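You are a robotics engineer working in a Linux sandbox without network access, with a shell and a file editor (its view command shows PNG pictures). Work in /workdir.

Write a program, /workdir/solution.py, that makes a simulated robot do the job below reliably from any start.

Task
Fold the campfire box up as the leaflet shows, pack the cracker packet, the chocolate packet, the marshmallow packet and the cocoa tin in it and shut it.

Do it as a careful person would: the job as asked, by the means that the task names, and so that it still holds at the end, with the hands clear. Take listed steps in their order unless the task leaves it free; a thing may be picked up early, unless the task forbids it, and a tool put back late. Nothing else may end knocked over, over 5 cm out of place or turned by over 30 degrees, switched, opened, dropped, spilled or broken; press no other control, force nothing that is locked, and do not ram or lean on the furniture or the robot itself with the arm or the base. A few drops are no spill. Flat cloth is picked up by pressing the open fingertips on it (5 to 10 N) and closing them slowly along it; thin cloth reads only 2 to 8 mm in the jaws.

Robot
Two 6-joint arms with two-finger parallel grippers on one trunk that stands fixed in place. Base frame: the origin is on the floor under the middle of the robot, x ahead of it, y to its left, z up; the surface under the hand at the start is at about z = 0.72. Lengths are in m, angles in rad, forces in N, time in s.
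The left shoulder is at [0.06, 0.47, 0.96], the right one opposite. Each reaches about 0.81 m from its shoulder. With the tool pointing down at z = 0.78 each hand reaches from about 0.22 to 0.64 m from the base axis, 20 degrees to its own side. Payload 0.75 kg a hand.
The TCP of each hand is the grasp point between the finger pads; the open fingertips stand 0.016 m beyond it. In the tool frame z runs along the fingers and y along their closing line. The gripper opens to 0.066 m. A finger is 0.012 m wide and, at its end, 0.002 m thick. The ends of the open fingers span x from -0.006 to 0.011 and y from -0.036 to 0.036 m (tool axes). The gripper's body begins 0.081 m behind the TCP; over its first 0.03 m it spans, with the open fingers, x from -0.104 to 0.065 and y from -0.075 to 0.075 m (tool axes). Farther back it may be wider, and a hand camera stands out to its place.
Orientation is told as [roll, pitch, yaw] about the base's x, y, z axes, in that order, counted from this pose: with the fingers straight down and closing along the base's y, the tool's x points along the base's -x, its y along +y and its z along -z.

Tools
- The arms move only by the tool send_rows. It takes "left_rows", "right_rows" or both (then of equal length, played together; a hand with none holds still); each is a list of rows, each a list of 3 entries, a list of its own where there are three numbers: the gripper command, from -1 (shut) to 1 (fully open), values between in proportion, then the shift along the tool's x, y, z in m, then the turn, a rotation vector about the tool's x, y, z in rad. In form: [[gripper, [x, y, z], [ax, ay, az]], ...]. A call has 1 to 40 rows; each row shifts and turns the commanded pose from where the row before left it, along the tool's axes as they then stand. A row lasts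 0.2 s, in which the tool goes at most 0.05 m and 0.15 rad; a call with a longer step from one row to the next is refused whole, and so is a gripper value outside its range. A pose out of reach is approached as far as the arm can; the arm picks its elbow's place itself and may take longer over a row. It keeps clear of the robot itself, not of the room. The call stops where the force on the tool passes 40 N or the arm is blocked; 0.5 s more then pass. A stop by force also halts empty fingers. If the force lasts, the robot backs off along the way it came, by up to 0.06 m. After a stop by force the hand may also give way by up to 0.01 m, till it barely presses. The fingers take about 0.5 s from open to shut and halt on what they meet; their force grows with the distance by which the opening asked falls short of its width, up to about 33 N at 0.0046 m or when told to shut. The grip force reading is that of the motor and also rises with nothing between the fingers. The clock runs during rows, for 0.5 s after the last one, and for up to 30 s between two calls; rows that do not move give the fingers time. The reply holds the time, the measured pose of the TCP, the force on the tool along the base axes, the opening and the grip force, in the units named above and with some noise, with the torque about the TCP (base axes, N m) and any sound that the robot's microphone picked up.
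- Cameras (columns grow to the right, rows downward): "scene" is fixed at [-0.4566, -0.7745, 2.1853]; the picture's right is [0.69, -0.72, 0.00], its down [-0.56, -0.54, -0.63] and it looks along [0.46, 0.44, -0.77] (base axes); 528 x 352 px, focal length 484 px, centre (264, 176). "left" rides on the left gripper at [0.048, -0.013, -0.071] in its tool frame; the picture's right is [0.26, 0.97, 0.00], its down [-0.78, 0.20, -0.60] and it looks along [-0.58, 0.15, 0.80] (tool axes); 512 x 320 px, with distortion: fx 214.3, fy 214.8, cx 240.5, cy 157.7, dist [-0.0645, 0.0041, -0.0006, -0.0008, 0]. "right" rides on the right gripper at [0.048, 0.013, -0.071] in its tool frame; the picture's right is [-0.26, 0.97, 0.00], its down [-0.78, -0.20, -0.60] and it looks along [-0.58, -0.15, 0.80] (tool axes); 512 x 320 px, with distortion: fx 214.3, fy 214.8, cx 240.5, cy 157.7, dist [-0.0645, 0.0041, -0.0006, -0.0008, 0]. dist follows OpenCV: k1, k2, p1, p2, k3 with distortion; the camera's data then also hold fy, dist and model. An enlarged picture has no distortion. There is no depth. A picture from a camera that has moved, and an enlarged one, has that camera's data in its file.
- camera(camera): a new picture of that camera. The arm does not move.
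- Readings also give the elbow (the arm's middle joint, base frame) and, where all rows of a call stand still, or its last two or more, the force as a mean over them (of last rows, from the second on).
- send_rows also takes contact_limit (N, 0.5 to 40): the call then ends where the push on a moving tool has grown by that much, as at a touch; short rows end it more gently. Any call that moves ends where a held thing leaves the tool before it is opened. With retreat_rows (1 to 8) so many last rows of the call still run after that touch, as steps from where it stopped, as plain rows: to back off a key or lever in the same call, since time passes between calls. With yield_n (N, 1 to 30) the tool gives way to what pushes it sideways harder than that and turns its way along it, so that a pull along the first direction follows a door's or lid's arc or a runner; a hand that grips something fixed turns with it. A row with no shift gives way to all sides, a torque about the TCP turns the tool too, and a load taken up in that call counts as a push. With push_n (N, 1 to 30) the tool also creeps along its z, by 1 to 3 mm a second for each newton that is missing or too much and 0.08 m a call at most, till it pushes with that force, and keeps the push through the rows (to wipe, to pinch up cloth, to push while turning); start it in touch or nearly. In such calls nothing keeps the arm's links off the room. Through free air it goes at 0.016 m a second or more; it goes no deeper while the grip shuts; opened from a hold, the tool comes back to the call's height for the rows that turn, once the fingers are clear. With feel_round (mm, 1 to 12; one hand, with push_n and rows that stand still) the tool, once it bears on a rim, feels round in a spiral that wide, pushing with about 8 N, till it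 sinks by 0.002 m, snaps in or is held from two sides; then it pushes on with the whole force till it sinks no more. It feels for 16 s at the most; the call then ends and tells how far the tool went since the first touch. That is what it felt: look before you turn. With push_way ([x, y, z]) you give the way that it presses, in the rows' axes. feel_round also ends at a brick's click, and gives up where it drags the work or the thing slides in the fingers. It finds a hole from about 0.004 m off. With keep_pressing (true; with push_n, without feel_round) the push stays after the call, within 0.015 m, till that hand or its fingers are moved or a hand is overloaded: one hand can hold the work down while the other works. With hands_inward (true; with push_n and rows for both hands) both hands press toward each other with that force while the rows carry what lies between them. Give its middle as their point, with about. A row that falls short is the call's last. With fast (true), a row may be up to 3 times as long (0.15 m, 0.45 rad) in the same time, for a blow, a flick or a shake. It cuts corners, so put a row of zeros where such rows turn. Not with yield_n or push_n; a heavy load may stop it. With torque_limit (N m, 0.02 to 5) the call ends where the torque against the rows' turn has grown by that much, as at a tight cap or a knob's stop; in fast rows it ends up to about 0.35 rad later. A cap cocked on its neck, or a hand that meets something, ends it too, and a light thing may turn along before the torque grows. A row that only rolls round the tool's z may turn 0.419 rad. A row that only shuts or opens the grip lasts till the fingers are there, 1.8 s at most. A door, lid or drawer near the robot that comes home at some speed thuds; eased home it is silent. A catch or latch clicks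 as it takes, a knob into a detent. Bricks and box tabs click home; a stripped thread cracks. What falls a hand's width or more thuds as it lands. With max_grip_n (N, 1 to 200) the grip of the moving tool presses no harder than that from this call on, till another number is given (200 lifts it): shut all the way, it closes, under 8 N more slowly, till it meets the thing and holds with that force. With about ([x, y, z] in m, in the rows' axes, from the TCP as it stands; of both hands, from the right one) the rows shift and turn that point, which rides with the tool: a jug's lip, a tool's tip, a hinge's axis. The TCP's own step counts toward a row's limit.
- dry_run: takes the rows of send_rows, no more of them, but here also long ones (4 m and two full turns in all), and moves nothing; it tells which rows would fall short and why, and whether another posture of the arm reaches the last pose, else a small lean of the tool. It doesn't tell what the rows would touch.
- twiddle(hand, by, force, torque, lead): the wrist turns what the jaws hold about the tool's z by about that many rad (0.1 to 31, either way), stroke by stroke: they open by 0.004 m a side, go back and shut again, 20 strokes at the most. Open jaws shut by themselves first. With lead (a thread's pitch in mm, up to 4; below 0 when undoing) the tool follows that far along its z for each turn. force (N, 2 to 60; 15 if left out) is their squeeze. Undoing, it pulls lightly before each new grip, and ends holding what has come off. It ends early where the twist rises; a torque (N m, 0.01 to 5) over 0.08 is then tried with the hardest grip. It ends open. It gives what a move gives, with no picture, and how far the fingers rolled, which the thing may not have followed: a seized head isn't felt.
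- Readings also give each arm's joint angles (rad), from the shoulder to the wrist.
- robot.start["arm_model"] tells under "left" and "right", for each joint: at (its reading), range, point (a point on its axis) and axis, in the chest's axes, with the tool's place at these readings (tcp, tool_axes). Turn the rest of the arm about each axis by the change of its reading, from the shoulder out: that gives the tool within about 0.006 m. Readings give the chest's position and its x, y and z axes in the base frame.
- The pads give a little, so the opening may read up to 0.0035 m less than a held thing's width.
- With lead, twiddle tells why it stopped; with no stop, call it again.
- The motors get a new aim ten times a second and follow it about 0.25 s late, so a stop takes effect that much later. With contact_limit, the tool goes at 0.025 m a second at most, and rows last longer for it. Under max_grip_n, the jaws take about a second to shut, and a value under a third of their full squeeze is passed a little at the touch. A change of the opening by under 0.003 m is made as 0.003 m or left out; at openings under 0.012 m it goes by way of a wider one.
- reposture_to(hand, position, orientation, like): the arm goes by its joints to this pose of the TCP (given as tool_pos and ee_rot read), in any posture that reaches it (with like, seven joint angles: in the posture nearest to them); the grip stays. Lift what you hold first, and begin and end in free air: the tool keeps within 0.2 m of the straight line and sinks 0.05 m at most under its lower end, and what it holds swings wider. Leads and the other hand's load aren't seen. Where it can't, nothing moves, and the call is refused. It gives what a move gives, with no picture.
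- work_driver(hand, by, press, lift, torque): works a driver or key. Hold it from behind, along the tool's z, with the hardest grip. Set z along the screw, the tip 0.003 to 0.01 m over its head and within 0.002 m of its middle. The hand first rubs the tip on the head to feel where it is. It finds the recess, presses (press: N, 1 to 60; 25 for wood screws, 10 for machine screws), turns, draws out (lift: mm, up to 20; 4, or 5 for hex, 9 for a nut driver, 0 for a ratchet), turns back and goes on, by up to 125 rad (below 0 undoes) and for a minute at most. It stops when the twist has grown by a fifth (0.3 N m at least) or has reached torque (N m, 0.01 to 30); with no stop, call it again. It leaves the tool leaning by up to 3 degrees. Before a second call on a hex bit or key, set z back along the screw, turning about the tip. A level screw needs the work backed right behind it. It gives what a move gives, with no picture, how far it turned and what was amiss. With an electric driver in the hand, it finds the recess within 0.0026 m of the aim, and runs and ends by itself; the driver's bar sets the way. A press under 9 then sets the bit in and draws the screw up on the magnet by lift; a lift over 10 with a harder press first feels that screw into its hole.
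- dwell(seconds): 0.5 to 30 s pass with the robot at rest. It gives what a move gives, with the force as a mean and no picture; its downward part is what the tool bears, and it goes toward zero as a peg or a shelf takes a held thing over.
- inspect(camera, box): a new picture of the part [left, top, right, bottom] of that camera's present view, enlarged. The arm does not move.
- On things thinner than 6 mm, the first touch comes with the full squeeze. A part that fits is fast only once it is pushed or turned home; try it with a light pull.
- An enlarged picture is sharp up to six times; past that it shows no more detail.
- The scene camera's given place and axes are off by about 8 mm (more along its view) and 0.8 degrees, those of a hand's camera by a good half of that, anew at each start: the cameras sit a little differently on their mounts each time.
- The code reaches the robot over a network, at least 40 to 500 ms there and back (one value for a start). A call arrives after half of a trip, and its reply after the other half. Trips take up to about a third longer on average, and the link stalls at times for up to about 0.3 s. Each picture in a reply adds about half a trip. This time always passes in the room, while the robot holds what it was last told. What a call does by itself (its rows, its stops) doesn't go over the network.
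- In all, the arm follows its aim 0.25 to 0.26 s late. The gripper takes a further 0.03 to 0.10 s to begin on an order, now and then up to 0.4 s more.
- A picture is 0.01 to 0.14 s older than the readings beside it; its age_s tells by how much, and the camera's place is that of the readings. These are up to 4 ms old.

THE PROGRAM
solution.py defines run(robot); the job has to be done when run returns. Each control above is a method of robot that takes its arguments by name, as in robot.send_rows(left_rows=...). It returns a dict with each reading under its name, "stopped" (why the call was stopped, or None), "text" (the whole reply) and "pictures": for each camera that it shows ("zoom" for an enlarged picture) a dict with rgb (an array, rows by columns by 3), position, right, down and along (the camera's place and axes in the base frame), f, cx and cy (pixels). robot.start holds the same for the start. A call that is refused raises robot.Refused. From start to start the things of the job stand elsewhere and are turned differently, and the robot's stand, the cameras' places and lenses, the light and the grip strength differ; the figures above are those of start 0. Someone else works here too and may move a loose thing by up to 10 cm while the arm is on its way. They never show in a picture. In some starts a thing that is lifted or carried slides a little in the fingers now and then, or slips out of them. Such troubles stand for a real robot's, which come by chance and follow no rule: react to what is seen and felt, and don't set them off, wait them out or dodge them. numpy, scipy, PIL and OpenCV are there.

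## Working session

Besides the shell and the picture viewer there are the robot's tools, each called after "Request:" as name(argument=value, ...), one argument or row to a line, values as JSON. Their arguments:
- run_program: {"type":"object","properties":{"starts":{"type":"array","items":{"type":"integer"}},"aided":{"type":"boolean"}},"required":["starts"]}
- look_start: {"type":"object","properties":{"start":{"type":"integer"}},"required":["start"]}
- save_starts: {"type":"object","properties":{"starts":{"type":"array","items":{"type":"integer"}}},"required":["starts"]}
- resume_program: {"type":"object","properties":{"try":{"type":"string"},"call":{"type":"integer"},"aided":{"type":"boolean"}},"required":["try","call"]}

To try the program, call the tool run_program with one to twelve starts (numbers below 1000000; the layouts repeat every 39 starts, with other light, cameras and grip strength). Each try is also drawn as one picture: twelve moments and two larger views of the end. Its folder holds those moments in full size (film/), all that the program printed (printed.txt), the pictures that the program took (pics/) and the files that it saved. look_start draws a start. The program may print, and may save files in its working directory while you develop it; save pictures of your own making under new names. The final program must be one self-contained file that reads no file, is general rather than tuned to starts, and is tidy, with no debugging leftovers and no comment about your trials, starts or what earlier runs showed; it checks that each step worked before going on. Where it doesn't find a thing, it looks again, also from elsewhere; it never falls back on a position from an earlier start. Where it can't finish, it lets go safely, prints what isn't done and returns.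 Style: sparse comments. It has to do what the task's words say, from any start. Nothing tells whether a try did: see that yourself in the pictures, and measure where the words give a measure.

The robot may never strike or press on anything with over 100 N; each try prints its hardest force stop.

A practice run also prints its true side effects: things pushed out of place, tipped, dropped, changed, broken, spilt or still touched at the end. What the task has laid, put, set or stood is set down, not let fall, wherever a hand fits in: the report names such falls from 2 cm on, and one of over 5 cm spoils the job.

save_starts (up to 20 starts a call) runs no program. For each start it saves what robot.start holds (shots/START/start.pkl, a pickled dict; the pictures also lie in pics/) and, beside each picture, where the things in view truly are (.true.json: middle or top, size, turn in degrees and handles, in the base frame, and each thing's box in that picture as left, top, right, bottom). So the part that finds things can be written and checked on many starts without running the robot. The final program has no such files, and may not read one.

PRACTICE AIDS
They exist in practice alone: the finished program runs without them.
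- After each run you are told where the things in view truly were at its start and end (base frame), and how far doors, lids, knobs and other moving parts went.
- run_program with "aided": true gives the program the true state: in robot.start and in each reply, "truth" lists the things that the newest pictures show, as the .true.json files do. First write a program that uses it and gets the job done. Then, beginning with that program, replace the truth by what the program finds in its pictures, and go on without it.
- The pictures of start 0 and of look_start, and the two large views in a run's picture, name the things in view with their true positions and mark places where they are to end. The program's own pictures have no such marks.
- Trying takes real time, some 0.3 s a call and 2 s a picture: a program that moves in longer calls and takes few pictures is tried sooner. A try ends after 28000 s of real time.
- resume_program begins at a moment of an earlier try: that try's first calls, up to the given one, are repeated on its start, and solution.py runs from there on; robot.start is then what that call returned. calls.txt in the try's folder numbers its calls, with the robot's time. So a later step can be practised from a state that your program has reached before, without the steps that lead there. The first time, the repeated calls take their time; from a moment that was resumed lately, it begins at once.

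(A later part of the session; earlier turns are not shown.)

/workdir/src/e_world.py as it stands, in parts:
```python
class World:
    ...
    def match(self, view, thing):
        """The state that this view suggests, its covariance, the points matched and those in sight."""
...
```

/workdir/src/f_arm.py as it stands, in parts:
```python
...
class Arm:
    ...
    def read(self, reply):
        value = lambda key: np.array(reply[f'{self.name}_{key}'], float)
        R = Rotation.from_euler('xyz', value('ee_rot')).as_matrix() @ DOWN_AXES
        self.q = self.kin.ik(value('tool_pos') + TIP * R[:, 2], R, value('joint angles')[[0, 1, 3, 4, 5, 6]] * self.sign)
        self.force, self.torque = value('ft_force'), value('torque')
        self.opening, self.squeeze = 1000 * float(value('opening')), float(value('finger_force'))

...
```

```bash
cd /workdir && cat > dev/fs <<'EOF'
#!/bin/bash
# dev/fs RUN_startS first last : log lines with back, lid and flap only
awk -v a=$2 -v b=$3 '{ if (match($0,/^#[0-9]+/)) n=substr($0,2,RLENGTH-1)+0; if (n>=a && n<=b) print }' runs/$1/out.txt | sed -E 's/ e\[[^]]*\]//g; s/ (lbe|rbe|lfe|rfe|fw|iw|wt|front|top|inner|ls|rs|llw|rlw|lw|rw)=[-0-9]+//g; s/ T-?[0-9.]+//; s/ S0//; s/^(#[0-9]+) [0-9]+ /\1 /' | cut -c1-${4:-170}
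EOF
chmod +x dev/fs; dev/fs 094_start396 1974 2060 130 | grep -v travel
```

```text
  VIEW 1976 right ok n58 1.00 flap=60 | b[9 -7 -1]
#1977 trace r A[-2.7 62.0 -37.9] B[45.9 24.1] o61.6 F[3 4 3] b[9 -7 -1]  
#1978 trace r A[-5.8 58.6 -38.2] B[42.6 20.5] o61.6 F[0 -1 3] b[9 -7 -1]  
#1979 steady r A[-8.0 45.2 -37.4] B[41.6 7.3] o62.4 S2 F[-2 -3 6] b[8 -11 -1]  
  VIEW 1981 left ok n40 1.00 flap=59 | lf=61 b[7 -1 -0]
#1982 raise_lid l A[212.1 32.7 -30.4] B[241.7 15.4] o34.3 F[1 -5 3] lf=61 b[7 -1 -0]  
#1983 grip A[224.8 24.6] B[226.8 23.5] o2.3 S14 Fz2 lf=59 b[7 -3 -0]  
#1984 raise_lid l A[161.0 159.6 7.9] B[163.3 159.9] o2.3 S14 F[-6 7 -3] l=6 lf=58 b[6 -6 -0]  
#1985 raise_lid l A[148.9 187.5 2.7] B[198.8 189.9] o49.9 F[-0 1 -4] l=-2 lf=58 b[6 -6 -0]  
#1987 trace l A[198.0 9.5 -44.1] B[198.0 9.5] o0.0 S25 F[2 -6 4] l=-2 lf=59 b[6 -6 -0]  
#1988 trace l A[193.6 25.9 -43.5] B[193.6 25.9] o0.0 S26 F[1 1 -6] l=-1 lf=59 b[6 -7 -0]  
#1989 trace l A[181.3 59.3 -43.8] B[181.3 59.3] o0.0 S26 F[-0 -0 -5] l=1 lf=59 b[6 -8 -1]  
#1990 trace l A[161.6 91.2 -43.7] B[161.6 91.2] o0.0 S25 F[1 0 -5] l=4 lf=59 b[6 -11 -1]  
#1991 trace l A[138.0 120.5 -43.7] B[138.0 120.5] o0.0 S26 F[2 -1 -6] l=7 lf=59 b[6 -12 -1]  
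#1992 trace l A[103.2 147.0 -43.5] B[103.2 147.0] o0.0 S25 F[1 1 -5] l=10 lf=59 b[6 -14 -1]  
#1993 trace l A[63.7 169.5 -43.8] B[63.7 169.5] o0.0 S26 F[3 -6 -1] l=11 lf=59 b[6 -15 -1]  
#1994 trace l A[48.5 149.2 -49.7] B[70.9 122.7] o34.7 F[1 -0 2] l=8 lf=59 b[5 -39 -1]  
#1995 trace l A[37.9 119.3 -50.1] B[80.1 68.7] o65.9 F[0 -0 2] l=7 lf=59 b[5 -39 -1]  
#1996 trace l A[31.7 98.5 -50.2] B[73.9 47.9] o65.9 F[7 -5 8] bw=53 l=8 b[6 -39 -1]  
#1997 trace l A[60.5 55.3 -50.4] B[60.5 55.3] o0.0 S26 F[3 1 7] bw=22 l=42 b[6 -39 -1]  
#1998 trace l A[53.3 15.9 -50.1] B[53.3 15.9] o0.0 S26 F[2 -3 3] bw=21 l=40 b[6 -39 -1]  
#1999 trace l A[39.5 17.6 -50.2] B[39.5 17.6] o0.0 S26 F[4 -5 4] bw=26 l=40 b[6 -39 -1]  
#2000 trace l A[36.2 25.8 -50.4] B[36.2 25.8] o0.0 S25 F[-0 0 -5] bw=28 l=40 b[6 -39 -1]  
#2001 trace l A[29.7 34.4 -50.5] B[29.7 34.4] o0.0 S26 F[1 -1 -6] bw=31 l=40 b[6 -39 -1]  
#2002 trace l A[20.7 39.5 -50.2] B[20.7 39.5] o0.0 S26 F[1 -0 -5] bw=34 l=41 b[6 -39 -1]  
#2003 trace l A[11.5 45.0 -50.3] B[11.5 45.0] o0.0 S26 F[2 -0 -5] bw=36 l=43 b[6 -39 -1]  
#2004 trace l A[6.2 44.4 -50.3] B[6.2 44.4] o0.0 S26 F[6 -5 4] bw=41 l=38 b[6 -39 -1]  
#2005 trace l A[14.3 72.1 -43.9] B[35.9 51.3] o30.0 F[-3 6 -6] bw=39 l=39 b[6 -39 -1]  
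#2006 trace l A[6.5 102.5 -43.6] B[54.3 57.1] o65.9 F[-4 6 -5] bw=45 l=42 b[6 -39 -1]  
#2007 trace l A[-3.1 108.0 -43.8] B[44.5 62.4] o65.9 F[3 -2 -0] bw=46 l=49 b[6 -39 -1]  
#2008 trace l A[-12.8 106.3 -43.7] B[34.8 60.8] o65.9 F[6 -4 3] bw=49 l=52 b[6 -39 -1]  
#2009 trace l A[-23.3 102.7 -43.8] B[24.3 57.1] o65.9 F[6 -5 4] bw=53 l=56 b[6 -39 -1]  
#2010 trace l A[-31.1 98.3 -43.7] B[16.6 52.8] o65.9 F[6 -5 3] bw=57 l=59 b[6 -39 -1]  
#2011 trace l A[-37.7 95.4 -43.9] B[9.7 49.7] o65.9 F[10 -6 8] bw=57 l=65 b[7 -40 -2]  
#2012 trace l A[-40.3 95.3 -44.7] B[6.5 49.0] o65.9 F[14 -8 15] bw=58 l=64 b[10 -40 -3]  
NOTE trouble shut Stopped('something is in the way')
#2013 grip o65.1 Fz6 bw=59 l=64 b[10 -41 -4]  
#2014 withdraw r[-7 -118 67] F[6 5 -5] o66 bw=60 l=64 b[10 -42 -4]  
#2015 grip o65.9 Fz10 bw=60 l=64 b[10 -42 -4]  
#2016 withdraw l[5 91 115] F[7 -4 -5] o66 bw=44 l=47 lf=59 b[10 -61 -3]  
  VIEW 2019 scene BAD n146 0.49 flap=59 | b[10 -61 -4]
  VIEW 2019 scene BAD n213 0.72 flap=59 | b[10 -61 -4]
  VIEW 2019 scene BAD n213 0.72 flap=59 | b[10 -61 -4]
  VIEW 2020 scene BAD n165 0.54 flap=59 | b[10 -61 -4]
  VIEW 2022 right ok n107 0.91 flap=59 | lf=59 b[11 -3 -1]
  VIEW 2024 scene ok n312 1.00 back=27 lid=28 flap=61 | b[9 -4 -1]
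  VIEW 2026 right ok n56 1.00 back=27 lid=29 flap=61 | bw=25 b[9 -4 -1]
#2027 shift r A[-7.0 31.9 -0.2] B[3.1 31.8] o10.1 F[1 -2 1] bw=25 b[9 -4 -1]  
#2028 shift r A[4.5 31.9 -0.2] B[6.5 31.9] o2.0 S21 F[4 -8 1] bw=25 b[4 56 1]  
#2029 unpinch r A[-0.4 31.8 -0.2] B[1.6 31.8] o2.0 S21 F[6 -8 4] bw=25 b[9 -9 -2]  
#2030 unpinch r A[-15.8 73.5 -0.2] B[41.9 73.3] o57.7 F[-1 0 -5] bw=25 b[10 -8 -2]  
  VIEW 2031 right ok n54 1.00 back=26 lid=29 flap=60 | bw=25 b[9 -4 -0]
  VIEW 2034 right ok n51 1.00 back=26 lid=29 flap=60 | bw=25 b[8 -6 -1]
#2035 trace r A[-2.1 60.7 -37.6] B[46.7 23.1] o61.6 F[3 4 3] bw=25 b[8 -6 -1]  
#2036 trace r A[-4.7 57.4 -37.8] B[44.0 19.7] o61.6 F[3 4 4] bw=25 b[8 -6 -1]  
#2037 steady r A[-7.3 44.1 -37.4] B[42.3 6.2] o62.4 S3 F[-3 -1 6] bw=24 b[7 -11 -1]  
#2039 trace l A[197.9 9.9 -43.7] B[197.9 9.9] o0.0 S26 F[2 -5 4] l=30 lf=59 b[6 -13 -1]  
#2040 trace l A[191.6 26.2 -43.6] B[191.6 26.2] o0.0 S25 F[0 -1 -5] l=30 lf=59 b[6 -13 -1]  
#2041 trace l A[180.6 58.3 -43.6] B[180.6 58.3] o0.0 S26 F[-1 4 -4] l=30 lf=59 b[6 -14 -2]  
#2042 trace l A[162.4 92.2 -43.6] B[162.4 92.2] o0.0 S26 F[0 -1 -5] l=30 lf=59 b[6 -14 -2]  
#2043 trace l A[136.5 119.0 -43.9] B[136.5 119.0] o0.0 S25 F[-0 -0 -6] l=30 lf=59 b[6 -14 -2]  
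#2044 trace l A[105.3 146.2 -43.7] B[105.3 146.2] o0.0 S26 F[1 1 -5] l=33 lf=59 b[6 -14 -2]  
#2045 trace l A[64.0 169.7 -43.6] B[64.0 169.7] o0.0 S26 F[1 -0 -3] l=40 lf=59 b[6 -14 -2]  
#2046 trace l A[47.4 150.3 -49.6] B[70.2 123.6] o35.1 F[-2 1 3] l=43 lf=59 b[6 -15 -2]  
#2047 trace l A[38.3 119.5 -50.1] B[80.5 68.9] o65.9 F[0 2 4] bw=41 l=44 lf=59 b[6 -15 -2]  
#2048 trace l A[31.7 95.0 -49.8] B[74.2 44.7] o65.9 F[3 -5 4] bw=42 l=45 b[6 -15 -2]  
#2049 trace l A[56.0 54.4 -49.9] B[56.0 54.4] o0.0 S26 F[-1 1 3] bw=34 l=39 b[6 -15 -2]  
#2050 trace l A[58.0 18.4 -50.1] B[58.0 18.4] o0.0 S26 F[3 -5 5] bw=31 l=36 b[6 -15 -2]  
#2051 trace l A[39.3 18.9 -50.1] B[39.3 18.9] o0.0 S26 F[2 -5 4] bw=35 l=39 b[6 -15 -2]  
#2052 trace l A[35.6 26.4 -50.4] B[35.6 26.4] o0.0 S26 F[-0 -0 -5] bw=37 l=39 b[6 -15 -2]  
#2053 trace l A[29.2 34.4 -50.5] B[29.2 34.4] o0.0 S26 F[0 -1 -5] bw=39 l=40 b[6 -15 -2]  
#2054 trace l A[22.3 40.1 -50.3] B[22.3 40.1] o0.0 S25 F[1 -1 -5] bw=41 l=39 b[7 -23 -2]  
#2055 trace l A[11.8 43.2 -50.0] B[11.8 43.2] o0.0 S26 F[2 -1 -5] bw=41 l=38 b[6 -33 -2]  
#2056 trace l A[3.6 47.2 -50.4] B[3.6 47.2] o0.0 S26 F[4 -4 2] bw=42 l=38 b[6 -42 -2]  
#2057 trace l A[15.9 70.2 -44.0] B[37.5 49.4] o30.0 F[-3 7 -6] bw=38 l=37 b[6 -48 -2]  
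#2058 trace l A[7.3 102.5 -43.3] B[55.3 57.3] o65.9 F[-4 6 -6] bw=42 l=38 b[6 -48 -2]  
#2059 trace l A[-3.1 106.6 -43.6] B[44.7 61.2] o65.9 F[2 -0 -4] bw=44 l=44 b[6 -48 -2]  
#2060 trace l A[-14.5 106.5 -43.8] B[33.1 60.9] o65.9 F[4 -6 3] bw=48 l=47 b[6 -48 -2]  
```

```bash
cd /workdir && dev/fs 094_start414 1350 1400 130 | grep -v travel; echo; dev/fs 094_start411 1085 1135 130 | grep -v travel
```

```text
  VIEW 1351 left ok n74 1.00 flap=55 | lf=54 b[8 7 1]
#1352 raise_lid l A[215.6 32.0 -36.0] B[243.3 11.8] o34.3 F[0 -4 3] lf=54 b[8 7 1]  
#1353 grip A[226.1 23.4] B[228.0 22.0] o2.4 S14 Fz5 lf=52 b[8 4 1]  
#1354 raise_lid l A[166.0 157.6 2.2] B[168.2 157.7] o2.2 S14 F[-6 7 -2] l=6 lf=54 b[2 2 -0 t1]  
#1355 raise_lid l A[158.5 189.2 -3.1] B[208.6 186.5] o50.2 F[-1 1 -4] lf=55 b[2 1 1]  
#1357 trace l A[200.0 9.7 -43.9] B[200.0 9.7] o0.0 S24 F[1 -4 5] l=-2 lf=56 b[2 1 1]  
#1358 trace l A[193.8 25.1 -44.0] B[193.8 25.1] o0.0 S24 F[1 5 -6] lf=56 b[2 1 1]  
#1359 trace l A[180.9 58.3 -44.1] B[180.9 58.3] o0.0 S24 F[-0 5 -6] l=2 lf=55 b[2 -1 1]  
#1360 trace l A[160.5 91.4 -43.9] B[160.5 91.4] o0.0 S23 F[0 0 -6] l=5 lf=55 b[2 -4 1]  
#1361 trace l A[139.0 118.9 -43.8] B[139.0 118.9] o0.0 S24 F[1 0 -6] l=8 lf=55 b[2 -5 1]  
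#1362 trace l A[103.2 147.5 -43.7] B[103.2 147.5] o0.0 S23 F[2 1 -5] l=11 lf=55 b[2 -9 1]  
#1363 trace l A[62.6 169.3 -43.9] B[62.6 169.3] o0.0 S24 F[2 -1 -3] l=12 lf=55 b[2 -10 1]  
#1364 trace l A[49.0 149.4 -49.8] B[71.5 122.8] o34.8 F[0 0 2] l=9 lf=55 b[2 -12 1]  
#1365 trace l A[38.9 119.6 -49.8] B[81.4 69.3] o65.9 F[1 0 3] l=7 lf=55 b[1 -31 -0]  
#1366 trace l A[30.2 97.4 -50.0] B[72.5 46.8] o65.9 F[5 -5 6] bw=53 l=8 b[1 -31 -0]  
#1367 trace l A[62.3 60.1 -50.7] B[62.3 60.1] o0.0 S26 F[7 -2 12] bw=45 l=13 b[2 -32 -0]  
#1368 trace l A[52.5 13.4 -49.9] B[52.5 13.4] o0.0 S26 F[2 -4 4] bw=21 l=38 b[2 -32 -0]  
#1369 trace l A[37.9 18.5 -50.5] B[37.9 18.5] o0.0 S26 F[3 -5 4] bw=27 l=38 b[2 -32 -0]  
#1370 trace l A[36.1 25.4 -50.3] B[36.1 25.4] o0.0 S25 F[0 -1 -5] bw=28 l=38 b[2 -32 -0]  
#1371 trace l A[29.9 33.3 -50.4] B[29.9 33.3] o0.0 S26 F[1 1 -6] bw=31 l=38 b[2 -32 -0]  
#1372 trace l A[22.2 40.3 -50.4] B[22.2 40.3] o0.0 S26 F[2 0 -6] bw=34 l=39 b[2 -32 -0]  
#1373 trace l A[10.7 45.2 -50.6] B[10.7 45.2] o0.0 S26 F[1 -1 -5] bw=36 l=42 b[2 -32 -0]  
#1374 trace l A[6.1 44.1 -50.2] B[6.1 44.1] o0.0 S25 F[6 -4 5] bw=38 l=41 b[2 -32 -0]  
#1375 trace l A[16.0 72.0 -44.1] B[37.5 51.1] o30.0 F[-3 6 -6] bw=39 l=38 b[1 -32 -0]  
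#1376 trace l A[7.8 101.3 -43.9] B[55.3 55.7] o65.9 F[-4 6 -7] bw=44 l=40 b[1 -32 -0]  
#1377 trace l A[-5.0 107.7 -43.9] B[42.5 61.9] o65.9 F[0 1 -5] bw=46 l=47 b[1 -32 -0]  
#1378 trace l A[-14.0 107.8 -43.9] B[33.5 62.1] o65.9 F[5 -5 3] bw=49 l=50 b[1 -32 -0]  
#1379 trace l A[-23.6 102.9 -44.0] B[23.8 57.2] o65.9 F[4 -4 3] bw=53 l=53 b[1 -32 -0]  
#1380 trace l A[-31.0 99.6 -44.1] B[16.3 53.8] o65.9 F[5 -4 4] bw=57 l=55 b[1 -32 -0]  
#1381 trace l A[-37.8 94.5 -44.2] B[9.5 48.6] o65.9 F[4 -4 5] bw=59 l=60 b[1 -32 -0]  
#1382 trace l A[-41.7 92.1 -44.4] B[5.4 46.0] o65.9 F[9 -6 9] bw=59 l=63 b[2 -32 -0]  
#1383 trace l A[-43.8 92.1 -45.4] B[2.5 45.2] o65.9 F[13 -9 19] bw=60 l=63 b[2 -33 -0]  
NOTE trouble shut Stopped('something is in the way')
#1384 grip o64.5 Fz6 bw=61 l=63 b[3 -33 -0]  
#1385 withdraw r[-5 -122 67] F[6 4 -5] o66 bw=62 l=63 b[3 -33 -0]  
#1386 grip o65.9 Fz18 bw=62 l=62 b[3 -33 -0]  
#1387 withdraw l[5 91 109] F[6 -5 -6] o66 bw=45 l=45 lf=55 b[4 -51 -1]  
  VIEW 1390 scene BAD n74 0.26 flap=55 | b[4 -51 -1]
  VIEW 1390 scene BAD n173 0.59 flap=55 | b[4 -51 -1]
  VIEW 1390 scene BAD n173 0.59 flap=55 | b[4 -51 -1]
  VIEW 1391 scene BAD n130 0.51 flap=55 | b[4 -51 -1]
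  VIEW 1393 right BAD n149 0.72 flap=55 | lf=55 b[4 -51 -1]
  VIEW 1396 left BAD n128 0.60 flap=55 | bw=27 l=30 lf=55 b[4 -51 -1]
  VIEW 1399 right BAD n59 0.70 flap=55 | lf=55 b[4 -51 -1]

  VIEW 1086 left ok n72 0.99 flap=52 | lf=55 b[4 3 0]
#1087 raise_lid l A[217.1 31.3 -38.8] B[243.6 10.0] o34.0 F[1 -4 4] lf=55 b[4 3 0]  
#1088 grip A[228.6 20.6] B[230.4 19.2] o2.3 S14 Fz2 lf=51 b[4 3 0]  
#1089 raise_lid l A[167.6 158.2 -0.7] B[169.9 158.2] o2.3 S14 F[-6 7 -1] l=4 lf=50 b[4 4 0]  
#1090 raise_lid l A[160.3 188.7 -5.9] B[210.2 183.5] o50.1 F[-1 -0 -5] l=-1 lf=50 b[4 4 0]  
#1092 trace l A[199.3 8.0 -43.8] B[199.3 8.0] o0.0 S26 F[2 -4 5] l=-1 lf=50 b[4 4 0]  
#1093 trace l A[193.5 24.9 -43.7] B[193.5 24.9] o0.0 S26 F[-1 5 -6] l=-1 lf=50 b[4 4 0]  
#1094 trace l A[179.9 58.7 -43.8] B[179.9 58.7] o0.0 S26 F[-1 3 -5] l=1 lf=50 b[4 4 0]  
#1095 trace l A[162.8 90.7 -43.8] B[162.8 90.7] o0.0 S26 F[1 -1 -6] l=3 lf=50 b[4 4 0]  
#1096 trace l A[137.1 120.1 -44.0] B[137.1 120.1] o0.0 S26 F[0 1 -4] l=5 lf=50 b[4 4 0]  
#1097 trace l A[104.2 147.6 -43.9] B[104.2 147.6] o0.0 S26 F[1 1 -5] l=7 lf=50 b[4 4 0]  
#1098 trace l A[64.3 168.3 -44.0] B[64.3 168.3] o0.0 S26 F[5 -5 2] l=9 lf=50 b[4 4 0]  
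#1099 trace l A[48.1 151.5 -49.8] B[70.7 124.7] o35.0 F[-0 1 4] bw=68 l=8 lf=50 b[4 4 0]  
#1100 trace l A[38.0 119.8 -50.0] B[80.4 69.3] o66.0 F[1 1 3] bw=70 l=7 b[4 4 0]  
#1101 trace l A[31.2 94.5 -49.7] B[73.7 44.2] o65.8 F[5 -4 4] bw=71 l=7 b[4 4 0]  
#1102 trace l A[56.6 55.6 -50.0] B[56.6 55.6] o0.0 S26 F[-0 2 3] bw=63 l=5 b[4 4 0]  
#1103 trace l A[59.0 16.7 -50.0] B[59.0 16.7] o0.0 S26 F[3 -5 5] bw=56 l=5 b[4 4 0]  
#1104 trace l A[39.8 19.7 -50.6] B[39.8 19.7] o0.0 S26 F[4 -4 4] bw=63 l=5 b[4 4 0]  
#1105 trace l A[35.1 26.5 -50.7] B[35.1 26.5] o0.0 S26 F[0 1 -6] bw=66 l=5 b[4 4 0]  
#1106 trace l A[29.2 33.1 -50.6] B[29.2 33.1] o0.0 S25 F[2 1 -6] bw=68 l=6 b[4 4 0]  
#1107 trace l A[21.7 39.8 -50.6] B[21.7 39.8] o0.0 S26 F[1 -0 -6] bw=71 l=6 b[4 4 0]  
#1108 trace l A[15.0 42.0 -50.4] B[15.0 42.0] o0.0 S25 F[3 -0 -7] bw=75 l=4 b[4 4 0]  
#1109 trace l A[5.7 45.8 -50.1] B[5.7 45.8] o0.0 S25 F[8 -4 2] bw=88 l=1 b[4 4 0]  
#1110 trace l A[13.1 72.1 -43.9] B[34.6 51.3] o29.9 F[-5 5 -7] bw=82 l=2 b[7 2 -1]  
#1111 trace l A[4.7 103.9 -43.8] B[52.2 58.3] o65.8 F[-3 5 -6] bw=87 l=4 b[7 2 -1]  
#1112 trace l A[-4.3 108.5 -44.1] B[43.0 62.8] o65.8 F[4 -3 1] bw=90 l=7 b[7 2 -1]  
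#1113 trace l A[-12.2 107.0 -44.1] B[34.8 61.4] o65.5 F[7 -5 4] bw=90 l=14 b[7 2 -1]  
#1114 trace l A[-24.9 103.6 -44.1] B[22.4 57.8] o65.8 F[5 -4 3] bw=90 l=8 b[6 -18 0]  
#1115 trace l A[-31.7 97.5 -44.0] B[15.7 51.8] o65.8 F[5 -4 4] bw=90 l=8 b[6 -25 0]  
#1116 trace l A[-37.8 92.5 -44.1] B[9.4 46.7] o65.8 F[5 -4 4] bw=90 l=8 b[7 -33 0]  
#1117 trace l A[-42.1 88.0 -44.0] B[5.3 42.3] o65.8 F[5 -5 4] bw=90 l=7 b[7 -38 0]  
#1118 trace l A[-43.5 82.1 -44.1] B[3.7 36.3] o65.8 F[6 -5 4] bw=90 l=7 b[6 -40 0]  
#1119 trace l A[-43.2 76.9 -44.0] B[4.1 31.2] o65.8 F[6 -4 5] bw=90 l=7 b[6 -40 0]  
#1120 trace r[-2 -108 35] F[5 4 -5] o62 bw=90 l=6 b[6 -41 0]  
#1121 trace r[1 -107 41] F[-0 1 -5] o62 bw=90 l=6 b[6 -41 0]  
#1122 trace r[0 -115 45] F[6 4 -6] o62 bw=90 l=6 b[6 -42 0]  
#1123 trace r[2 -140 52] F[5 4 -6] o62 bw=90 l=6 b[6 -42 0]  
#1124 lay_lid r[-1 -157 85] F[6 3 -4] o40 bw=90 l=6 b[6 -42 0]  
#1125 trace l A[-44.1 72.6 -44.0] B[3.2 26.9] o65.8 F[4 -5 4] bw=87 l=6 b[7 -47 0]  
#1126 trace l A[-43.5 71.1 -43.9] B[3.9 25.5] o65.8 F[-1 3 -0] bw=75 l=4 b[7 -61 0]  
#1127 trace l A[-44.8 70.8 -43.7] B[2.7 25.4] o65.8 F[-3 6 -7] bw=75 l=4 b[6 -63 0]  
  VIEW 1128 right BAD n1 0.02 back=89 lid=66 flap=52 | bw=75 l=4 b[6 -63 0]
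  VIEW 1128 right BAD n17 0.55 back=89 lid=66 flap=52 | bw=75 l=4 b[6 -63 0]
  VIEW 1128 right BAD n18 0.60 back=89 lid=66 flap=52 | bw=75 l=4 b[6 -63 0]
  VIEW 1129 scene BAD n13 0.14 back=89 lid=66 flap=52 | bw=75 l=4 b[6 -63 0]
  VIEW 1129 scene BAD n31 0.36 back=89 lid=66 flap=52 | bw=75 l=4 b[6 -63 0]
  VIEW 1129 scene BAD n74 0.80 back=89 lid=66 flap=52 | bw=75 l=4 b[6 -63 0]
  VIEW 1132 scene BAD n159 0.63 back=89 lid=66 flap=52 | bw=39 l=2 lf=50 b[-2 -74 7]
  VIEW 1134 right ok n162 0.87 back=92 lid=67 flap=52 | l=2 lf=50 b[-6 -4 180]
NOTE trouble shut Failed('the box has moved')
#1135 grip o65.8 Fz-2 l=2 lf=50 b[-6 -4 180]  
```

```bash
cd /workdir && cat > dev/hold.py <<'EOF'
"""holder landing and box creep during lay_lid"""
import sys,re,glob,numpy as np
for d in sorted(sum((glob.glob(f'/workdir/runs/{a}*/out.txt') for a in sys.argv[1:]),[])):
    L=open(d).read().split('\n')
    for i,l in enumerate(L):
        m=re.match(r'#(\d+) \d+ steady (\w) A\[(\S+) (\S+) (\S+)\].*F\[(\S+) \S+ (\S+)\].*b\[(\S+) (\S+)',l)
        if not m: continue
        b=lambda s:float(re.search(r'b\[\S+ (\S+)',s)[1]) if 'b[' in s else np.nan
        b0=b(L[i-1]); out='%s #%s u%s z%s roll%s Fz%s db%.0f |'%(d.split('/')[-2][1:].replace('_start',':'),m[1],m[3],m[4],m[5],m[7],b(l)-b0)
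        base=b(l); creep=0; last=base; lf=[]
        for k in L[i+1:i+60]:
            if 'VIEW' in k: 
                if 'b[' in k: base=b(k)-(last-base); last=b(k)
                continue
            if 'NOTE' in k: out+=' TROUBLE'; break
            if 'b[' in k: last=b(k)
            f=re.search(r' lf=(-?\d+)',k)
            if f: lf.append(int(f[1]))
            h=re.match(r'#\d+ \d+ trace (\w)\[(\S+) (\S+) (\S+)\]',k)
            if h: 
                out+=' creep %.0f lid %s lf %s'%(last-base,re.search(r' l=(-?\d+)',k)[1] if ' l=' in k else '?',lf[-1:]); break
        print(out)
EOF
python dev/hold.py 083 090 094
```

```text
83:0 #1251 u-3.9 z54.2 roll-38.1 Fz19 db0 | creep -1 lid 60 lf [52]
83:17 #1133 u-4.6 z53.5 roll-38.2 Fz19 db0 | creep -1 lid 61 lf [50]
83:2 #1302 u-5.6 z53.3 roll-38.2 Fz16 db0 | creep -1 lid 61 lf [53]
83:21 #1264 u-5.2 z54.0 roll-38.2 Fz20 db2 | creep 1 lid 61 lf [54]
83:22 #1314 u-5.7 z53.8 roll-38.3 Fz20 db0 | creep 0 lid 62 lf [50]
83:23 #1616 u-6.8 z54.1 roll-38.1 Fz18 db1 | creep -1 lid 62 lf [50]
83:23 #1692 u-6.5 z53.5 roll-38.1 Fz18 db0 | creep 0 lid 94 lf [86]
83:23 #1762 u-8.1 z51.9 roll-38.0 Fz16 db0 | creep -2 lid 94 lf [85]
83:23 #1832 u-8.3 z51.8 roll-38.0 Fz16 db0 | creep -1 lid 94 lf [85]
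83:24 #1458 u-6.1 z53.3 roll-38.2 Fz21 db0 | creep 1 lid 62 lf [49]
83:25 #957 u-5.6 z53.6 roll-38.0 Fz17 db0 | creep -1 lid 61 lf [49]
83:4 #1354 u-2.7 z54.6 roll-38.0 Fz20 db0 | creep 1 lid 62 lf [48]
83:8 #1563 u-3.3 z54.0 roll-38.3 Fz14 db0 | creep -1 lid 61 lf [50]
90:10 #1157 u-4.1 z54.0 roll-38.2 Fz17 db0 | creep -1 lid 62 lf [55]
90:26 #1014 u-6.3 z54.0 roll-38.2 Fz20 db1 | creep 1 lid 61 lf [54]
90:28 #1419 u-4.2 z54.3 roll-38.2 Fz18 db0 | creep 0 lid 62 lf [52]
90:30 #971 u-6.1 z53.6 roll-38.2 Fz18 db1 | creep -1 lid 62 lf [55]
90:31 #891 u-5.0 z53.7 roll-38.0 Fz20 db0 | creep -3 lid 62 lf [52]
90:32 #1071 u-6.2 z54.2 roll-38.2 Fz20 db1 | creep 0 lid 62 lf [52]
90:33 #1015 u-4.6 z53.7 roll-38.2 Fz18 db1 | creep -2 lid 62 lf [53]
90:34 #1140 u-7.4 z54.0 roll-38.4 Fz23 db2 | creep -2 lid 61 lf [51]
90:35 #1054 u-5.1 z54.8 roll-38.3 Fz23 db1 | creep 1 lid 62 lf [53]
90:36 #1053 u-6.8 z54.3 roll-38.3 Fz18 db1 | creep -4 lid 60 lf [52]
90:37 #942 u-4.2 z54.2 roll-38.2 Fz17 db0 | creep 0 lid 62 lf [55]
94:396 #1979 u-8.0 z45.2 roll-37.4 Fz6 db-4 | TROUBLE
94:396 #2037 u-7.3 z44.1 roll-37.4 Fz6 db-5 | TROUBLE
94:396 #2087 u-7.3 z45.2 roll-37.5 Fz5 db-4 | TROUBLE
94:396 #2137 u-7.4 z45.4 roll-37.3 Fz5 db-3 | creep -40 lid 63 lf [59]
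94:403 #902 u-4.8 z53.4 roll-38.1 Fz20 db0 | creep -2 lid 62 lf [48]
94:405 #1655 u-5.4 z52.8 roll-38.3 Fz15 db0 | creep -1 lid 62 lf [50]
94:410 #1125 u-4.6 z53.3 roll-37.9 Fz15 db0 | creep -2 lid 62 lf [52]
94:411 #1084 u-5.4 z53.2 roll-38.1 Fz17 db0 | creep -44 lid 6 lf [50]
94:411 #1154 u-3.9 z52.8 roll-38.1 Fz15 db0 | creep 0 lid 60 lf [50]
94:412 #1285 u-4.4 z53.2 roll-37.9 Fz16 db0 | creep -1 lid 62 lf [48]
94:413 #1134 u-5.3 z52.7 roll-38.0 Fz17 db1 | creep -1 lid 62 lf [48]
94:414 #1349 u-8.2 z45.0 roll-37.4 Fz6 db-3 | TROUBLE
94:414 #1426 u-4.8 z53.4 roll-38.5 Fz16 db0 | creep 0 lid 64 lf [54]
94:415 #1080 u-5.3 z52.7 roll-38.0 Fz21 db0 | creep 1 lid 61 lf [49]
94:416 #1059 u-5.6 z53.5 roll-38.0 Fz16 db0 | creep 0 lid 61 lf [53]
94:417 #1070 u-5.8 z53.0 roll-38.0 Fz16 db0 | creep -51 lid 4 lf [51]
94:417 #1134 u-5.5 z53.0 roll-38.2 Fz18 db0 | creep 0 lid 61 lf [51]
94:418 #1140 u-4.7 z53.6 roll-38.1 Fz16 db0 | creep 1 lid 62 lf [54]
```

```bash
cd /workdir && dev/fw 094_start396 690 1500 130 | grep -E "VIEW|trouble|move . A\[[^ ]* [^ ]* (9|10)\." | sed -E 's/^(#[0-9]+) [0-9]+ /\1 /; s/ T-?[0-9.]+//; s/ (lf|flap)=[0-9]+//g' | head -80
```

```text
#702 move l A[-17.1 3.5 9.7] B[34.1 12.2] o51.9 S0 F[3 2 22] b[9 -5 -0]  
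  VIEW 707 left ok n105 0.99 | b[9 -3 -0]
#718 move l A[-14.5 3.5 9.7] B[35.9 12.2] o51.1 S0 F[5 3 23] b[8 -3 -0]  
  VIEW 723 left ok n103 0.98 | b[9 -3 -0]
#736 move l A[-12.7 3.5 9.6] B[34.6 11.5] o48.0 S0 F[2 1 21] b[8 -3 -0]  
  VIEW 741 left ok n99 0.95 lw=11 | b[9 -6 -0]
#753 move l A[-12.7 3.5 9.6] B[37.7 12.0] o51.1 S0 F[3 4 22] b[8 -5 -0]  
  VIEW 758 left ok n104 0.99 lw=10 | b[10 -6 -1]
#769 move l A[-17.2 3.2 9.5] B[33.6 11.7] o51.5 S0 F[3 1 21] b[9 -6 -1]  
  VIEW 774 left ok n103 0.98 lw=20 | b[9 -8 -1]
#788 move l A[-19.7 3.4 10.0] B[18.7 10.2] o39.0 S0 F[5 4 21] b[8 -9 -1]  
  VIEW 812 left ok n85 0.98 lw=4 | b[7 -4 -1]
#826 move l A[-13.1 3.4 9.3] B[35.1 11.3] o48.8 S0 F[2 2 23] b[6 -4 -1]  
  VIEW 831 left ok n105 0.98 lw=11 | b[8 -4 -1]
#847 move l A[-14.2 3.5 9.6] B[34.6 11.8] o49.5 S0 F[2 1 23] b[6 -4 -1]  
  VIEW 852 left ok n107 0.98 lw=11 | b[8 -5 -0]
#863 move l A[-13.0 3.3 9.4] B[38.2 11.8] o51.9 S0 F[4 2 22] b[8 -5 -1]  
  VIEW 868 left ok n109 0.99 lw=11 | b[9 -6 -1]
#880 move l A[-16.3 3.3 9.6] B[36.0 12.1] o53.0 S0 F[3 1 22] b[8 -5 -1]  
  VIEW 885 left ok n108 0.99 lw=2 | b[9 -5 -1]
#899 move l A[-14.5 3.3 9.6] B[33.7 11.4] o48.8 S0 F[0 1 20] b[8 -5 -0]  
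  VIEW 904 left ok n108 0.99 lw=11 | b[9 -6 -0]
#915 move l A[-12.2 3.5 10.2] B[37.3 12.4] o50.3 S0 F[1 1 20] b[8 -6 -0]  
  VIEW 920 left ok n114 0.97 lw=4 | b[8 -5 -0]
#933 move l A[-11.4 3.5 9.7] B[34.7 11.4] o46.8 S0 F[2 1 20] b[7 -5 -0]  
  VIEW 938 left ok n109 0.98 lw=4 | b[9 -5 -0]
#951 move l A[-16.3 3.6 9.9] B[35.5 12.6] o52.6 S0 F[3 2 24] b[8 -4 -0]  
  VIEW 956 left ok n109 0.99 | b[9 -5 -0]
#968 move l A[-13.8 3.4 9.5] B[36.9 11.9] o51.5 S0 F[3 2 23] b[8 -4 -0]  
  VIEW 973 left ok n111 0.98 | b[9 -4 -0]
#987 move l A[-10.6 3.3 10.0] B[34.3 11.1] o45.6 S0 F[1 0 21] b[8 -3 -0]  
  VIEW 992 left ok n110 0.93 | b[9 -4 -0]
#1003 move l A[-16.3 3.5 10.0] B[35.2 12.5] o52.3 S0 F[2 1 18] b[8 -3 -0]  
  VIEW 1008 left ok n110 0.98 lw=2 | b[9 -4 -0]
#1019 move l A[-15.1 3.6 9.9] B[34.5 12.2] o50.3 S0 F[2 1 19] b[8 -4 -0]  
NOTE trouble crease_lid Failed("cannot fold ('wing', -1)")
  VIEW 1026 scene ok n266 1.00 | b[9 -4 -0]
  VIEW 1028 left ok n44 1.00 | b[9 -3 -0]
  VIEW 1030 left ok n84 0.99 | b[9 -3 -0]
#1045 move l A[-16.4 3.3 9.7] B[34.4 12.0] o51.5 S0 F[1 1 19] b[8 -3 -0]  
  VIEW 1050 left ok n114 0.97 | b[9 -4 -0]
#1061 move l A[-13.3 3.4 9.9] B[36.7 12.2] o50.7 S0 F[4 3 23] b[7 -4 -0]  
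  VIEW 1066 left ok n111 0.95 lw=2 | b[9 -4 -0]
#1079 move l A[-11.1 3.2 9.8] B[35.5 11.3] o47.2 S0 F[2 0 21] b[8 -3 -0]  
  VIEW 1084 left ok n109 0.98 lw=2 | b[8 -4 -1]
#1095 move l A[-13.6 3.2 10.1] B[36.3 12.1] o50.7 S0 F[6 4 24] b[7 -4 -1]  
  VIEW 1100 left ok n113 0.97 lw=2 | b[9 -5 -1]
#1115 move l A[-13.6 3.1 9.8] B[34.1 11.3] o48.4 S0 F[2 2 21] b[8 -5 -1]  
  VIEW 1120 left ok n111 0.97 lw=2 | b[9 -4 -0]
#1134 move l A[-10.6 3.2 10.0] B[34.3 11.1] o45.6 S0 F[3 1 23] b[7 -4 -0]  
  VIEW 1139 left ok n110 0.97 | b[9 -5 -1]
  VIEW 1141 left ok n65 1.00 | b[8 -4 -0]
  VIEW 1146 left ok n66 1.00 | b[8 -4 -0]
  VIEW 1148 left ok n68 0.99 | b[8 -4 -0]
  VIEW 1153 left ok n66 1.00 | b[8 -4 -0]
  VIEW 1155 left ok n84 0.99 lw=2 | b[9 -3 -0]
#1166 move l A[-15.7 3.3 9.9] B[36.1 12.3] o52.6 S0 F[3 2 22] b[8 -3 -0]  
  VIEW 1171 left ok n109 0.96 | b[9 -4 -1]
#1183 move l A[-14.0 3.2 9.7] B[36.4 11.9] o51.1 S0 F[5 2 24] b[8 -3 -1]  
  VIEW 1188 left ok n110 0.96 | b[8 -4 -0]
#1201 move l A[-10.0 3.1 10.0] B[34.9 11.0] o45.6 S0 F[3 2 22] llw=1 b[7 -4 -0]  
  VIEW 1206 left ok n110 0.93 lw=2 | llw=1 b[9 -2 -0]
#1217 move l A[-16.1 3.6 9.9] B[35.5 12.5] o52.3 S0 F[3 2 20] b[8 -2 -0]  
  VIEW 1222 left ok n108 0.96 lw=2 | b[9 -4 -0]
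#1237 move l A[-14.6 3.3 9.8] B[36.6 12.2] o51.9 S0 F[3 2 20] b[8 -4 -0]  
  VIEW 1242 left ok n110 0.96 lw=3 | b[9 -5 -0]
#1257 move l A[-11.7 3.2 9.9] B[33.6 11.0] o46.0 S0 F[1 1 21] b[8 -4 -0]  
  VIEW 1262 left ok n110 0.98 lw=2 | b[10 -5 -0]
#1275 move l A[-15.7 3.6 10.1] B[33.8 12.4] o50.3 S0 F[2 3 20] b[8 -4 -0]  
  VIEW 1280 left ok n109 0.96 | b[9 -3 -0]
#1292 move l A[-15.8 3.3 9.5] B[37.3 12.2] o53.8 S0 F[3 2 22] b[8 -3 -0]  
  VIEW 1297 left ok n111 0.97 | b[10 -3 -0]
  VIEW 1299 left ok n66 1.00 | b[9 -4 0]
  VIEW 1304 left ok n64 1.00 | b[8 -4 -0]
  VIEW 1306 left ok n66 1.00 | b[9 -4 -0]
  VIEW 1311 left ok n64 1.00 | b[9 -4 -0]
  VIEW 1313 left ok n81 0.99 | b[9 -4 -1]
#1324 move l A[-12.9 3.2 9.5] B[37.1 11.6] o50.7 S0 F[3 3 24] b[8 -4 -1]  
  VIEW 1329 left ok n109 0.96 lw=2 | b[10 -3 -0]
#1340 move l A[-16.0 3.5 9.8] B[33.9 12.1] o50.7 S0 F[0 -0 19] b[8 -3 -0]  
```

```bash
cd /workdir && f(){ dev/fw $1 $2 $3 130 | grep -v -E "travel|let_go" | sed -E 's/^(#[0-9]+) [0-9]+ /\1 /; s/ (lf|flap)=[0-9]+//g; s/ b\[.*//'; }; f 094_start396 690 737; echo ...; grep -n -m1 -E "llw=(1[0-9]|[2-9][0-9])" runs/094_start396/out.txt | cut -c1-20; n=$(grep -m1 -E "llw=(1[0-9]|[2-9][0-9])" runs/094_start396/out.txt | sed -E 's/^#([0-9]+).*/\1/'); f 094_start396 $((n-14)) $((n+2))
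```

```text
#690 seat l A[-17.5 4.5 -3.7] B[47.5 0.3] o65.1 S0 F[1 1 21] T0.60
#691 seat l A[-17.4 3.7 -3.0] B[47.7 0.3] o65.1 S0 F[1 -1 18] T0.42
#692 seat l A[-17.4 3.5 -2.6] B[48.4 0.5] o65.9 S1 F[2 0 17] T-0.68
#693 seat l A[-17.3 3.3 -2.5] B[48.5 0.5] o65.9 S1 F[2 2 22] T-0.79
#694 move l A[-17.3 3.3 -2.3] B[48.2 0.6] o65.5 S0 F[5 3 24] T-0.84
#695 grip A[-17.0 3.5] B[43.0 1.0] o60.1 S1 Fz21
#696 move l A[-17.0 3.4 -2.2] B[42.6 1.1] o59.7 S0 F[5 2 24] T-0.82
#697 grip A[-17.1 3.3] B[42.1 1.2] o59.3 S8 Fz27
#698 move l A[-17.1 3.2 -2.0] B[42.1 1.1] o59.3 S8 F[-1 -1 28] T-0.51
#699 grip A[-17.0 3.3] B[42.2 1.1] o59.3 S8 Fz25
#700 move l A[-17.0 3.4 -2.1] B[42.2 1.2] o59.3 S8 F[2 1 20] T-0.70
#701 grip A[-17.1 3.4] B[42.2 1.2] o59.3 S8 Fz19
#702 move l A[-17.1 3.5 9.7] B[34.1 12.2] o51.9 S0 F[3 2 22] T-0.70
#703 grip A[-15.6 3.5] B[29.4 11.1] o45.6 S0 Fz19
  VIEW 707 left ok n105 0.99 |
#708 fold l[-103 235 32] F[2 -1 3] o66
#709 seat l A[-16.7 9.2 -3.6] B[49.0 5.1] o65.9 S0 F[-3 -1 3] T0.16
#710 seat l A[-16.4 4.7 -3.7] B[49.4 0.5] o65.9 S0 F[2 3 14] T0.57
#711 seat l A[-15.8 4.3 -3.6] B[49.6 0.3] o65.5 S0 F[0 2 22] T0.62
#712 seat l A[-16.0 4.0 -3.0] B[49.4 0.5] o65.5 S0 F[1 1 20] T0.52
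#713 seat l A[-16.0 3.7 -2.2] B[49.8 1.1] o65.9 S0 F[4 3 21] T-0.78
#714 move l A[-16.2 3.5 -2.1] B[49.7 1.1] o65.9 S0 F[6 4 24] T-0.85
#715 grip A[-15.4 3.5] B[43.4 1.1] o58.9 S0 Fz21
#716 move l A[-15.6 3.4 -2.0] B[42.9 1.3] o58.5 S0 F[7 5 25] T-0.75
#717 grip A[-15.1 2.9] B[41.4 0.9] o56.6 S16 Fz29
#718 move l A[-14.5 3.5 9.7] B[35.9 12.2] o51.1 S0 F[5 3 23] T-0.69
#719 grip A[-13.1 3.6] B[30.4 11.1] o44.1 S0 Fz19
  VIEW 723 left ok n103 0.98 |
#724 fold l[-104 235 33] F[1 -1 2] o66
#725 seat l A[-15.6 10.5 -3.7] B[50.1 6.2] o65.9 S0 F[-1 -1 4] T0.11
#726 seat l A[-14.3 4.9 -3.8] B[51.5 0.5] o65.9 S0 F[-1 0 9] T0.43
#727 seat l A[-13.7 4.6 -3.8] B[51.7 0.2] o65.5 S0 F[1 1 22] T0.60
#728 seat l A[-13.8 3.7 -2.9] B[51.6 0.4] o65.5 S0 F[0 1 19] T0.48
#729 seat l A[-13.7 3.5 -2.5] B[52.1 0.6] o65.9 S0 F[2 1 19] T-0.71
#730 move l A[-13.9 3.5 -2.4] B[52.0 0.8] o65.9 S0 F[5 3 24] T-0.85
#731 grip A[-13.5 3.5] B[46.5 0.9] o60.1 S0 Fz21
#732 move l A[-13.7 3.4 -2.3] B[46.0 0.9] o59.7 S0 F[5 3 27] T-0.87
#733 grip A[-12.9 3.6] B[42.5 1.2] o55.4 S8 Fz21
#734 move l A[-12.9 3.5 -2.2] B[42.5 1.4] o55.4 S8 F[4 3 21] T-0.67
#735 grip A[-12.6 3.5] B[42.3 1.7] o55.0 S10 Fz21
#736 move l A[-12.7 3.5 9.6] B[34.6 11.5] o48.0 S0 F[2 1 21] T-0.57
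#737 grip A[-10.2 3.4] B[29.8 10.2] o40.6 S0 Fz18
...
1583:#1564 3045 move
  VIEW 1551 left ok n128 0.98 lw=3 | llw=1
#1552 fold l[-99 233 36] F[1 -0 4] o66 llw=1
#1553 seat l A[-18.7 13.9 -3.5] B[47.1 9.9] o65.9 S0 F[-2 -1 3] T0.17 llw=1
#1554 seat l A[-15.3 7.2 -3.7] B[50.5 3.0] o65.9 S0 F[-2 -2 3] T0.19 llw=1
#1555 seat l A[-12.3 3.7 -3.2] B[53.1 0.0] o65.5 S0 F[-2 -2 9] T0.17 llw=1
#1556 seat l A[-11.9 2.8 -2.3] B[54.0 0.2] o65.9 S0 F[-0 0 14] T-0.59 llw=1
#1557 seat l A[-12.0 2.7 -2.4] B[53.9 -0.1] o65.9 S0 F[1 -0 21] T-0.47 llw=1
#1558 move l A[-12.1 2.7 -2.4] B[53.8 -0.1] o65.9 S0 F[5 4 24] T-0.84 llw=1
#1559 grip A[-11.4 2.6] B[47.1 0.2] o58.5 S2 Fz22 llw=1
#1560 move l A[-11.3 2.6 -2.1] B[46.3 0.5] o57.7 S0 F[4 1 26] T-0.76 llw=1
#1561 grip A[-10.9 2.7] B[42.1 0.7] o53.0 S7 Fz25 llw=1
#1562 move l A[-10.9 2.8 -2.2] B[42.1 0.8] o53.0 S7 F[4 3 23] T-0.76 llw=1
#1563 grip A[-11.0 2.8] B[42.0 0.8] o53.0 S13 Fz25 llw=1
#1564 move l A[-10.9 2.8 10.5] B[40.5 12.4] o52.3 S12 F[5 4 22] T-0.88 llw=17
#1565 grip A[-10.7 2.9] B[40.3 12.3] o51.9 S12 Fz24 llw=17
#1566 move l A[-10.2 3.2 19.0] B[34.0 18.4] o46.8 S0 F[6 4 25] T-0.62 llw=3
```

```bash
cd /workdir && f(){ dev/fw $1 $2 $3 130 | grep -v -E "travel|let_go" | sed -E 's/^(#[0-9]+) [0-9]+ /\1 /; s/ (lf|flap|llw|lw)=[0-9]+//g; s/ b\[.*//'; }; n=$(grep -B3 -m1 "cannot fold" runs/094_start405/out.txt | grep -m1 "^#" | sed -E 's/^#([0-9]+).*/\1/'); f 094_start405 $((n-52)) $n; python dev/flat.py 2>&1 | tail -9 | cut -c1-420
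```

```text
  VIEW 1325 left ok n94 0.99 rw=4 |
#1326 fold l[106 207 27] F[-9 5 3] o66
#1327 seat l A[-13.7 5.5 -3.1] B[52.0 1.9] o65.8 S0 F[-9 -6 3] T0.38
#1328 seat l A[-13.1 4.6 -2.7] B[52.3 1.6] o65.5 S0 F[2 0 11] T0.25
#1329 seat l A[-12.4 4.5 -2.7] B[52.8 1.5] o65.3 S0 F[-6 -4 24] T0.81
#1330 seat l A[-12.4 4.1 -2.3] B[52.8 1.5] o65.3 S0 F[5 3 21] T-0.08
#1331 seat l A[-12.4 4.0 -1.8] B[53.6 2.0] o66.0 S0 F[7 3 24] T-1.18
#1332 move l A[-12.4 4.0 -1.4] B[53.1 2.4] o65.5 S0 F[11 3 23] T-1.16
#1333 grip A[-12.4 4.0] B[46.3 2.3] o58.8 S1 Fz24
#1334 move l A[-12.7 4.0 -1.1] B[45.3 2.9] o58.0 S0 F[11 5 20] T-0.99
#1335 grip A[-12.5 4.0] B[41.7 2.9] o54.2 S10 Fz21
#1336 move l A[-12.5 3.9 -1.2] B[41.7 2.8] o54.2 S10 F[4 0 24] T-0.89
#1337 grip A[-12.5 4.0] B[41.7 2.8] o54.2 S13 Fz24
#1338 move l A[-12.3 3.9 10.3] B[32.9 12.1] o45.9 S0 F[3 3 25] T-0.96
#1339 grip A[-12.0 3.7] B[26.7 10.6] o39.3 S1 Fz28
  VIEW 1343 left ok n93 0.98 |
#1344 fold l[107 207 27] F[-8 5 2] o66
#1345 seat l A[-11.6 5.6 -3.3] B[53.6 1.8] o65.3 S0 F[-12 -6 5] T0.44
#1346 seat l A[-11.0 4.4 -2.5] B[54.2 1.6] o65.3 S0 F[6 2 12] T0.17
#1347 seat l A[-10.8 4.4 -2.5] B[54.4 1.6] o65.3 S0 F[3 1 24] T0.47
#1348 seat l A[-10.8 4.2 -1.9] B[54.5 1.9] o65.3 S0 F[9 5 20] T-0.99
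#1349 move l A[-10.8 4.1 -1.5] B[54.3 2.4] o65.1 S0 F[4 1 21] T-0.67
#1350 grip A[-11.0 4.1] B[46.8 1.9] o57.8 S0 Fz24
#1351 move l A[-10.9 4.2 -1.8] B[46.2 2.4] o57.1 S0 F[11 5 23] T-1.09
#1352 grip A[-10.8 4.1] B[41.8 2.3] o52.7 S2 Fz24
#1353 move l A[-11.0 4.1 -1.8] B[41.5 2.4] o52.5 S9 F[11 6 23] T-1.04
#1354 grip A[-10.9 4.2] B[41.5 2.6] o52.4 S8 Fz22
#1355 move l A[-10.8 4.0 10.6] B[33.4 12.3] o44.9 S0 F[-1 -0 23] T-0.56
#1356 grip A[-10.4 3.9] B[28.4 10.9] o39.4 S0 Fz26
  VIEW 1360 left ok n91 0.98 rw=2 |
#1361 fold l[104 208 26] F[-8 5 2] o66
#1362 seat l A[-15.5 5.7 -3.3] B[50.2 1.9] o65.8 S0 F[-12 -7 4] T0.47
#1363 seat l A[-14.9 4.6 -2.6] B[50.6 1.7] o65.6 S0 F[6 3 11] T0.18
#1364 seat l A[-14.7 4.2 -2.6] B[50.7 1.3] o65.5 S0 F[-7 -5 25] T0.77
#1365 seat l A[-14.6 3.9 -2.2] B[50.7 1.4] o65.3 S0 F[9 3 21] T-0.78
#1366 move l A[-14.7 3.8 -1.7] B[50.8 2.0] o65.5 S0 F[11 5 20] T-1.06
#1367 grip A[-14.7 4.1] B[43.3 1.6] o58.0 S1 Fz22
#1368 move l A[-14.4 4.0 -1.6] B[42.7 2.3] o57.1 S0 F[3 0 24] T-0.68
#1369 grip A[-14.3 4.0] B[42.0 2.3] o56.4 S14 Fz23
#1370 move l A[-14.3 4.0 -1.8] B[42.1 2.2] o56.4 S14 F[-4 -3 22] T-0.12
#1371 grip A[-14.3 4.0] B[42.0 2.1] o56.3 S14 Fz24
#1372 move l A[-14.3 4.0 -1.9] B[42.0 2.1] o56.3 S13 F[-3 -2 24] T-0.21
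#1373 grip A[-14.3 4.0] B[42.0 2.1] o56.3 S13 Fz23
#1374 move l A[-14.0 4.1 10.7] B[35.9 13.5] o50.8 S0 F[2 1 25] T-0.78 rlw=2
#1375 grip A[-13.4 3.9] B[29.4 11.7] o43.5 S0 Fz25 rlw=2
lock_front 318 0.45
   heel [-30:-20) 15/18 [-20:-17) 85/131 [-17:-14) 38/117 [-14:-12) 3/34 [-12:-10) 1/18
   toe u [0:38) 0/10 [38:40) 4/11 [40:41) 40/72 [41:42) 87/170 [42:43) 11/48 [43:48) 0/3 [48:49) 0/2 [50:51) 0/1 [51:52) 0/1
   toe z [-2:0.3) 9/17 [0.3:0.6) 44/56 [0.6:0.9) 53/103 [0.9:1.3) 34/101 [1.3:2) 2/40 [2:5) 0/1
   dz [1:1.8) 18/102 [1.8:2.2) 55/115 [2.2:2.6) 55/75 [2.6:3) 13/17 [3:6) 1/9
   S [0:6) 0/2 [6:10) 6/39 [10:12) 43/84 [12:14) 67/124 [14:16) 11/27 [16:18) 14/39 [18:30) 1/3
   Fz [18:21) 9/10 [21:23) 35/75 [23:25) 67/147 [25:40) 31/86
   Fu [-20:0) 0/4 [0:3) 4/44 [3:6) 19/99 [6:9) 29/46 [9:12) 35/49 [12:30) 55/76
   {'83:0': [41, 1, 0, 40, 0, 0, 0, 48], '83:2': [50, 1, 0, 48, 0, 15, 28], '83:23': [49, 17, 51, 0, 0, 16, 48, 0], '90:28': [48, 1, 0, 0, 0, 16, 0, 0, 1, 28], '94:396': [41, 0, 0, 0, 0, 0, 0, 0, 0, 0, 1, 0, 0, 0, 0, 0, 0, 0, 1, 0, 0, 0, 0, 0, 1, 1, 0, 1, 2, 0, 0, 1, 0, 0, 1, 0, 0, 0, 0, 0, 0, 1, 1, 1, 1, 17, 50, 28, 0], '94:405': [40, 0, 0, 0, 0, 0, 0, 17, 53, 1, 0, 1, 1, 0, 0, 0, 0, 0, 0, 0, 0, 0, 0, 1, 0, 0, 0, 0,
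```

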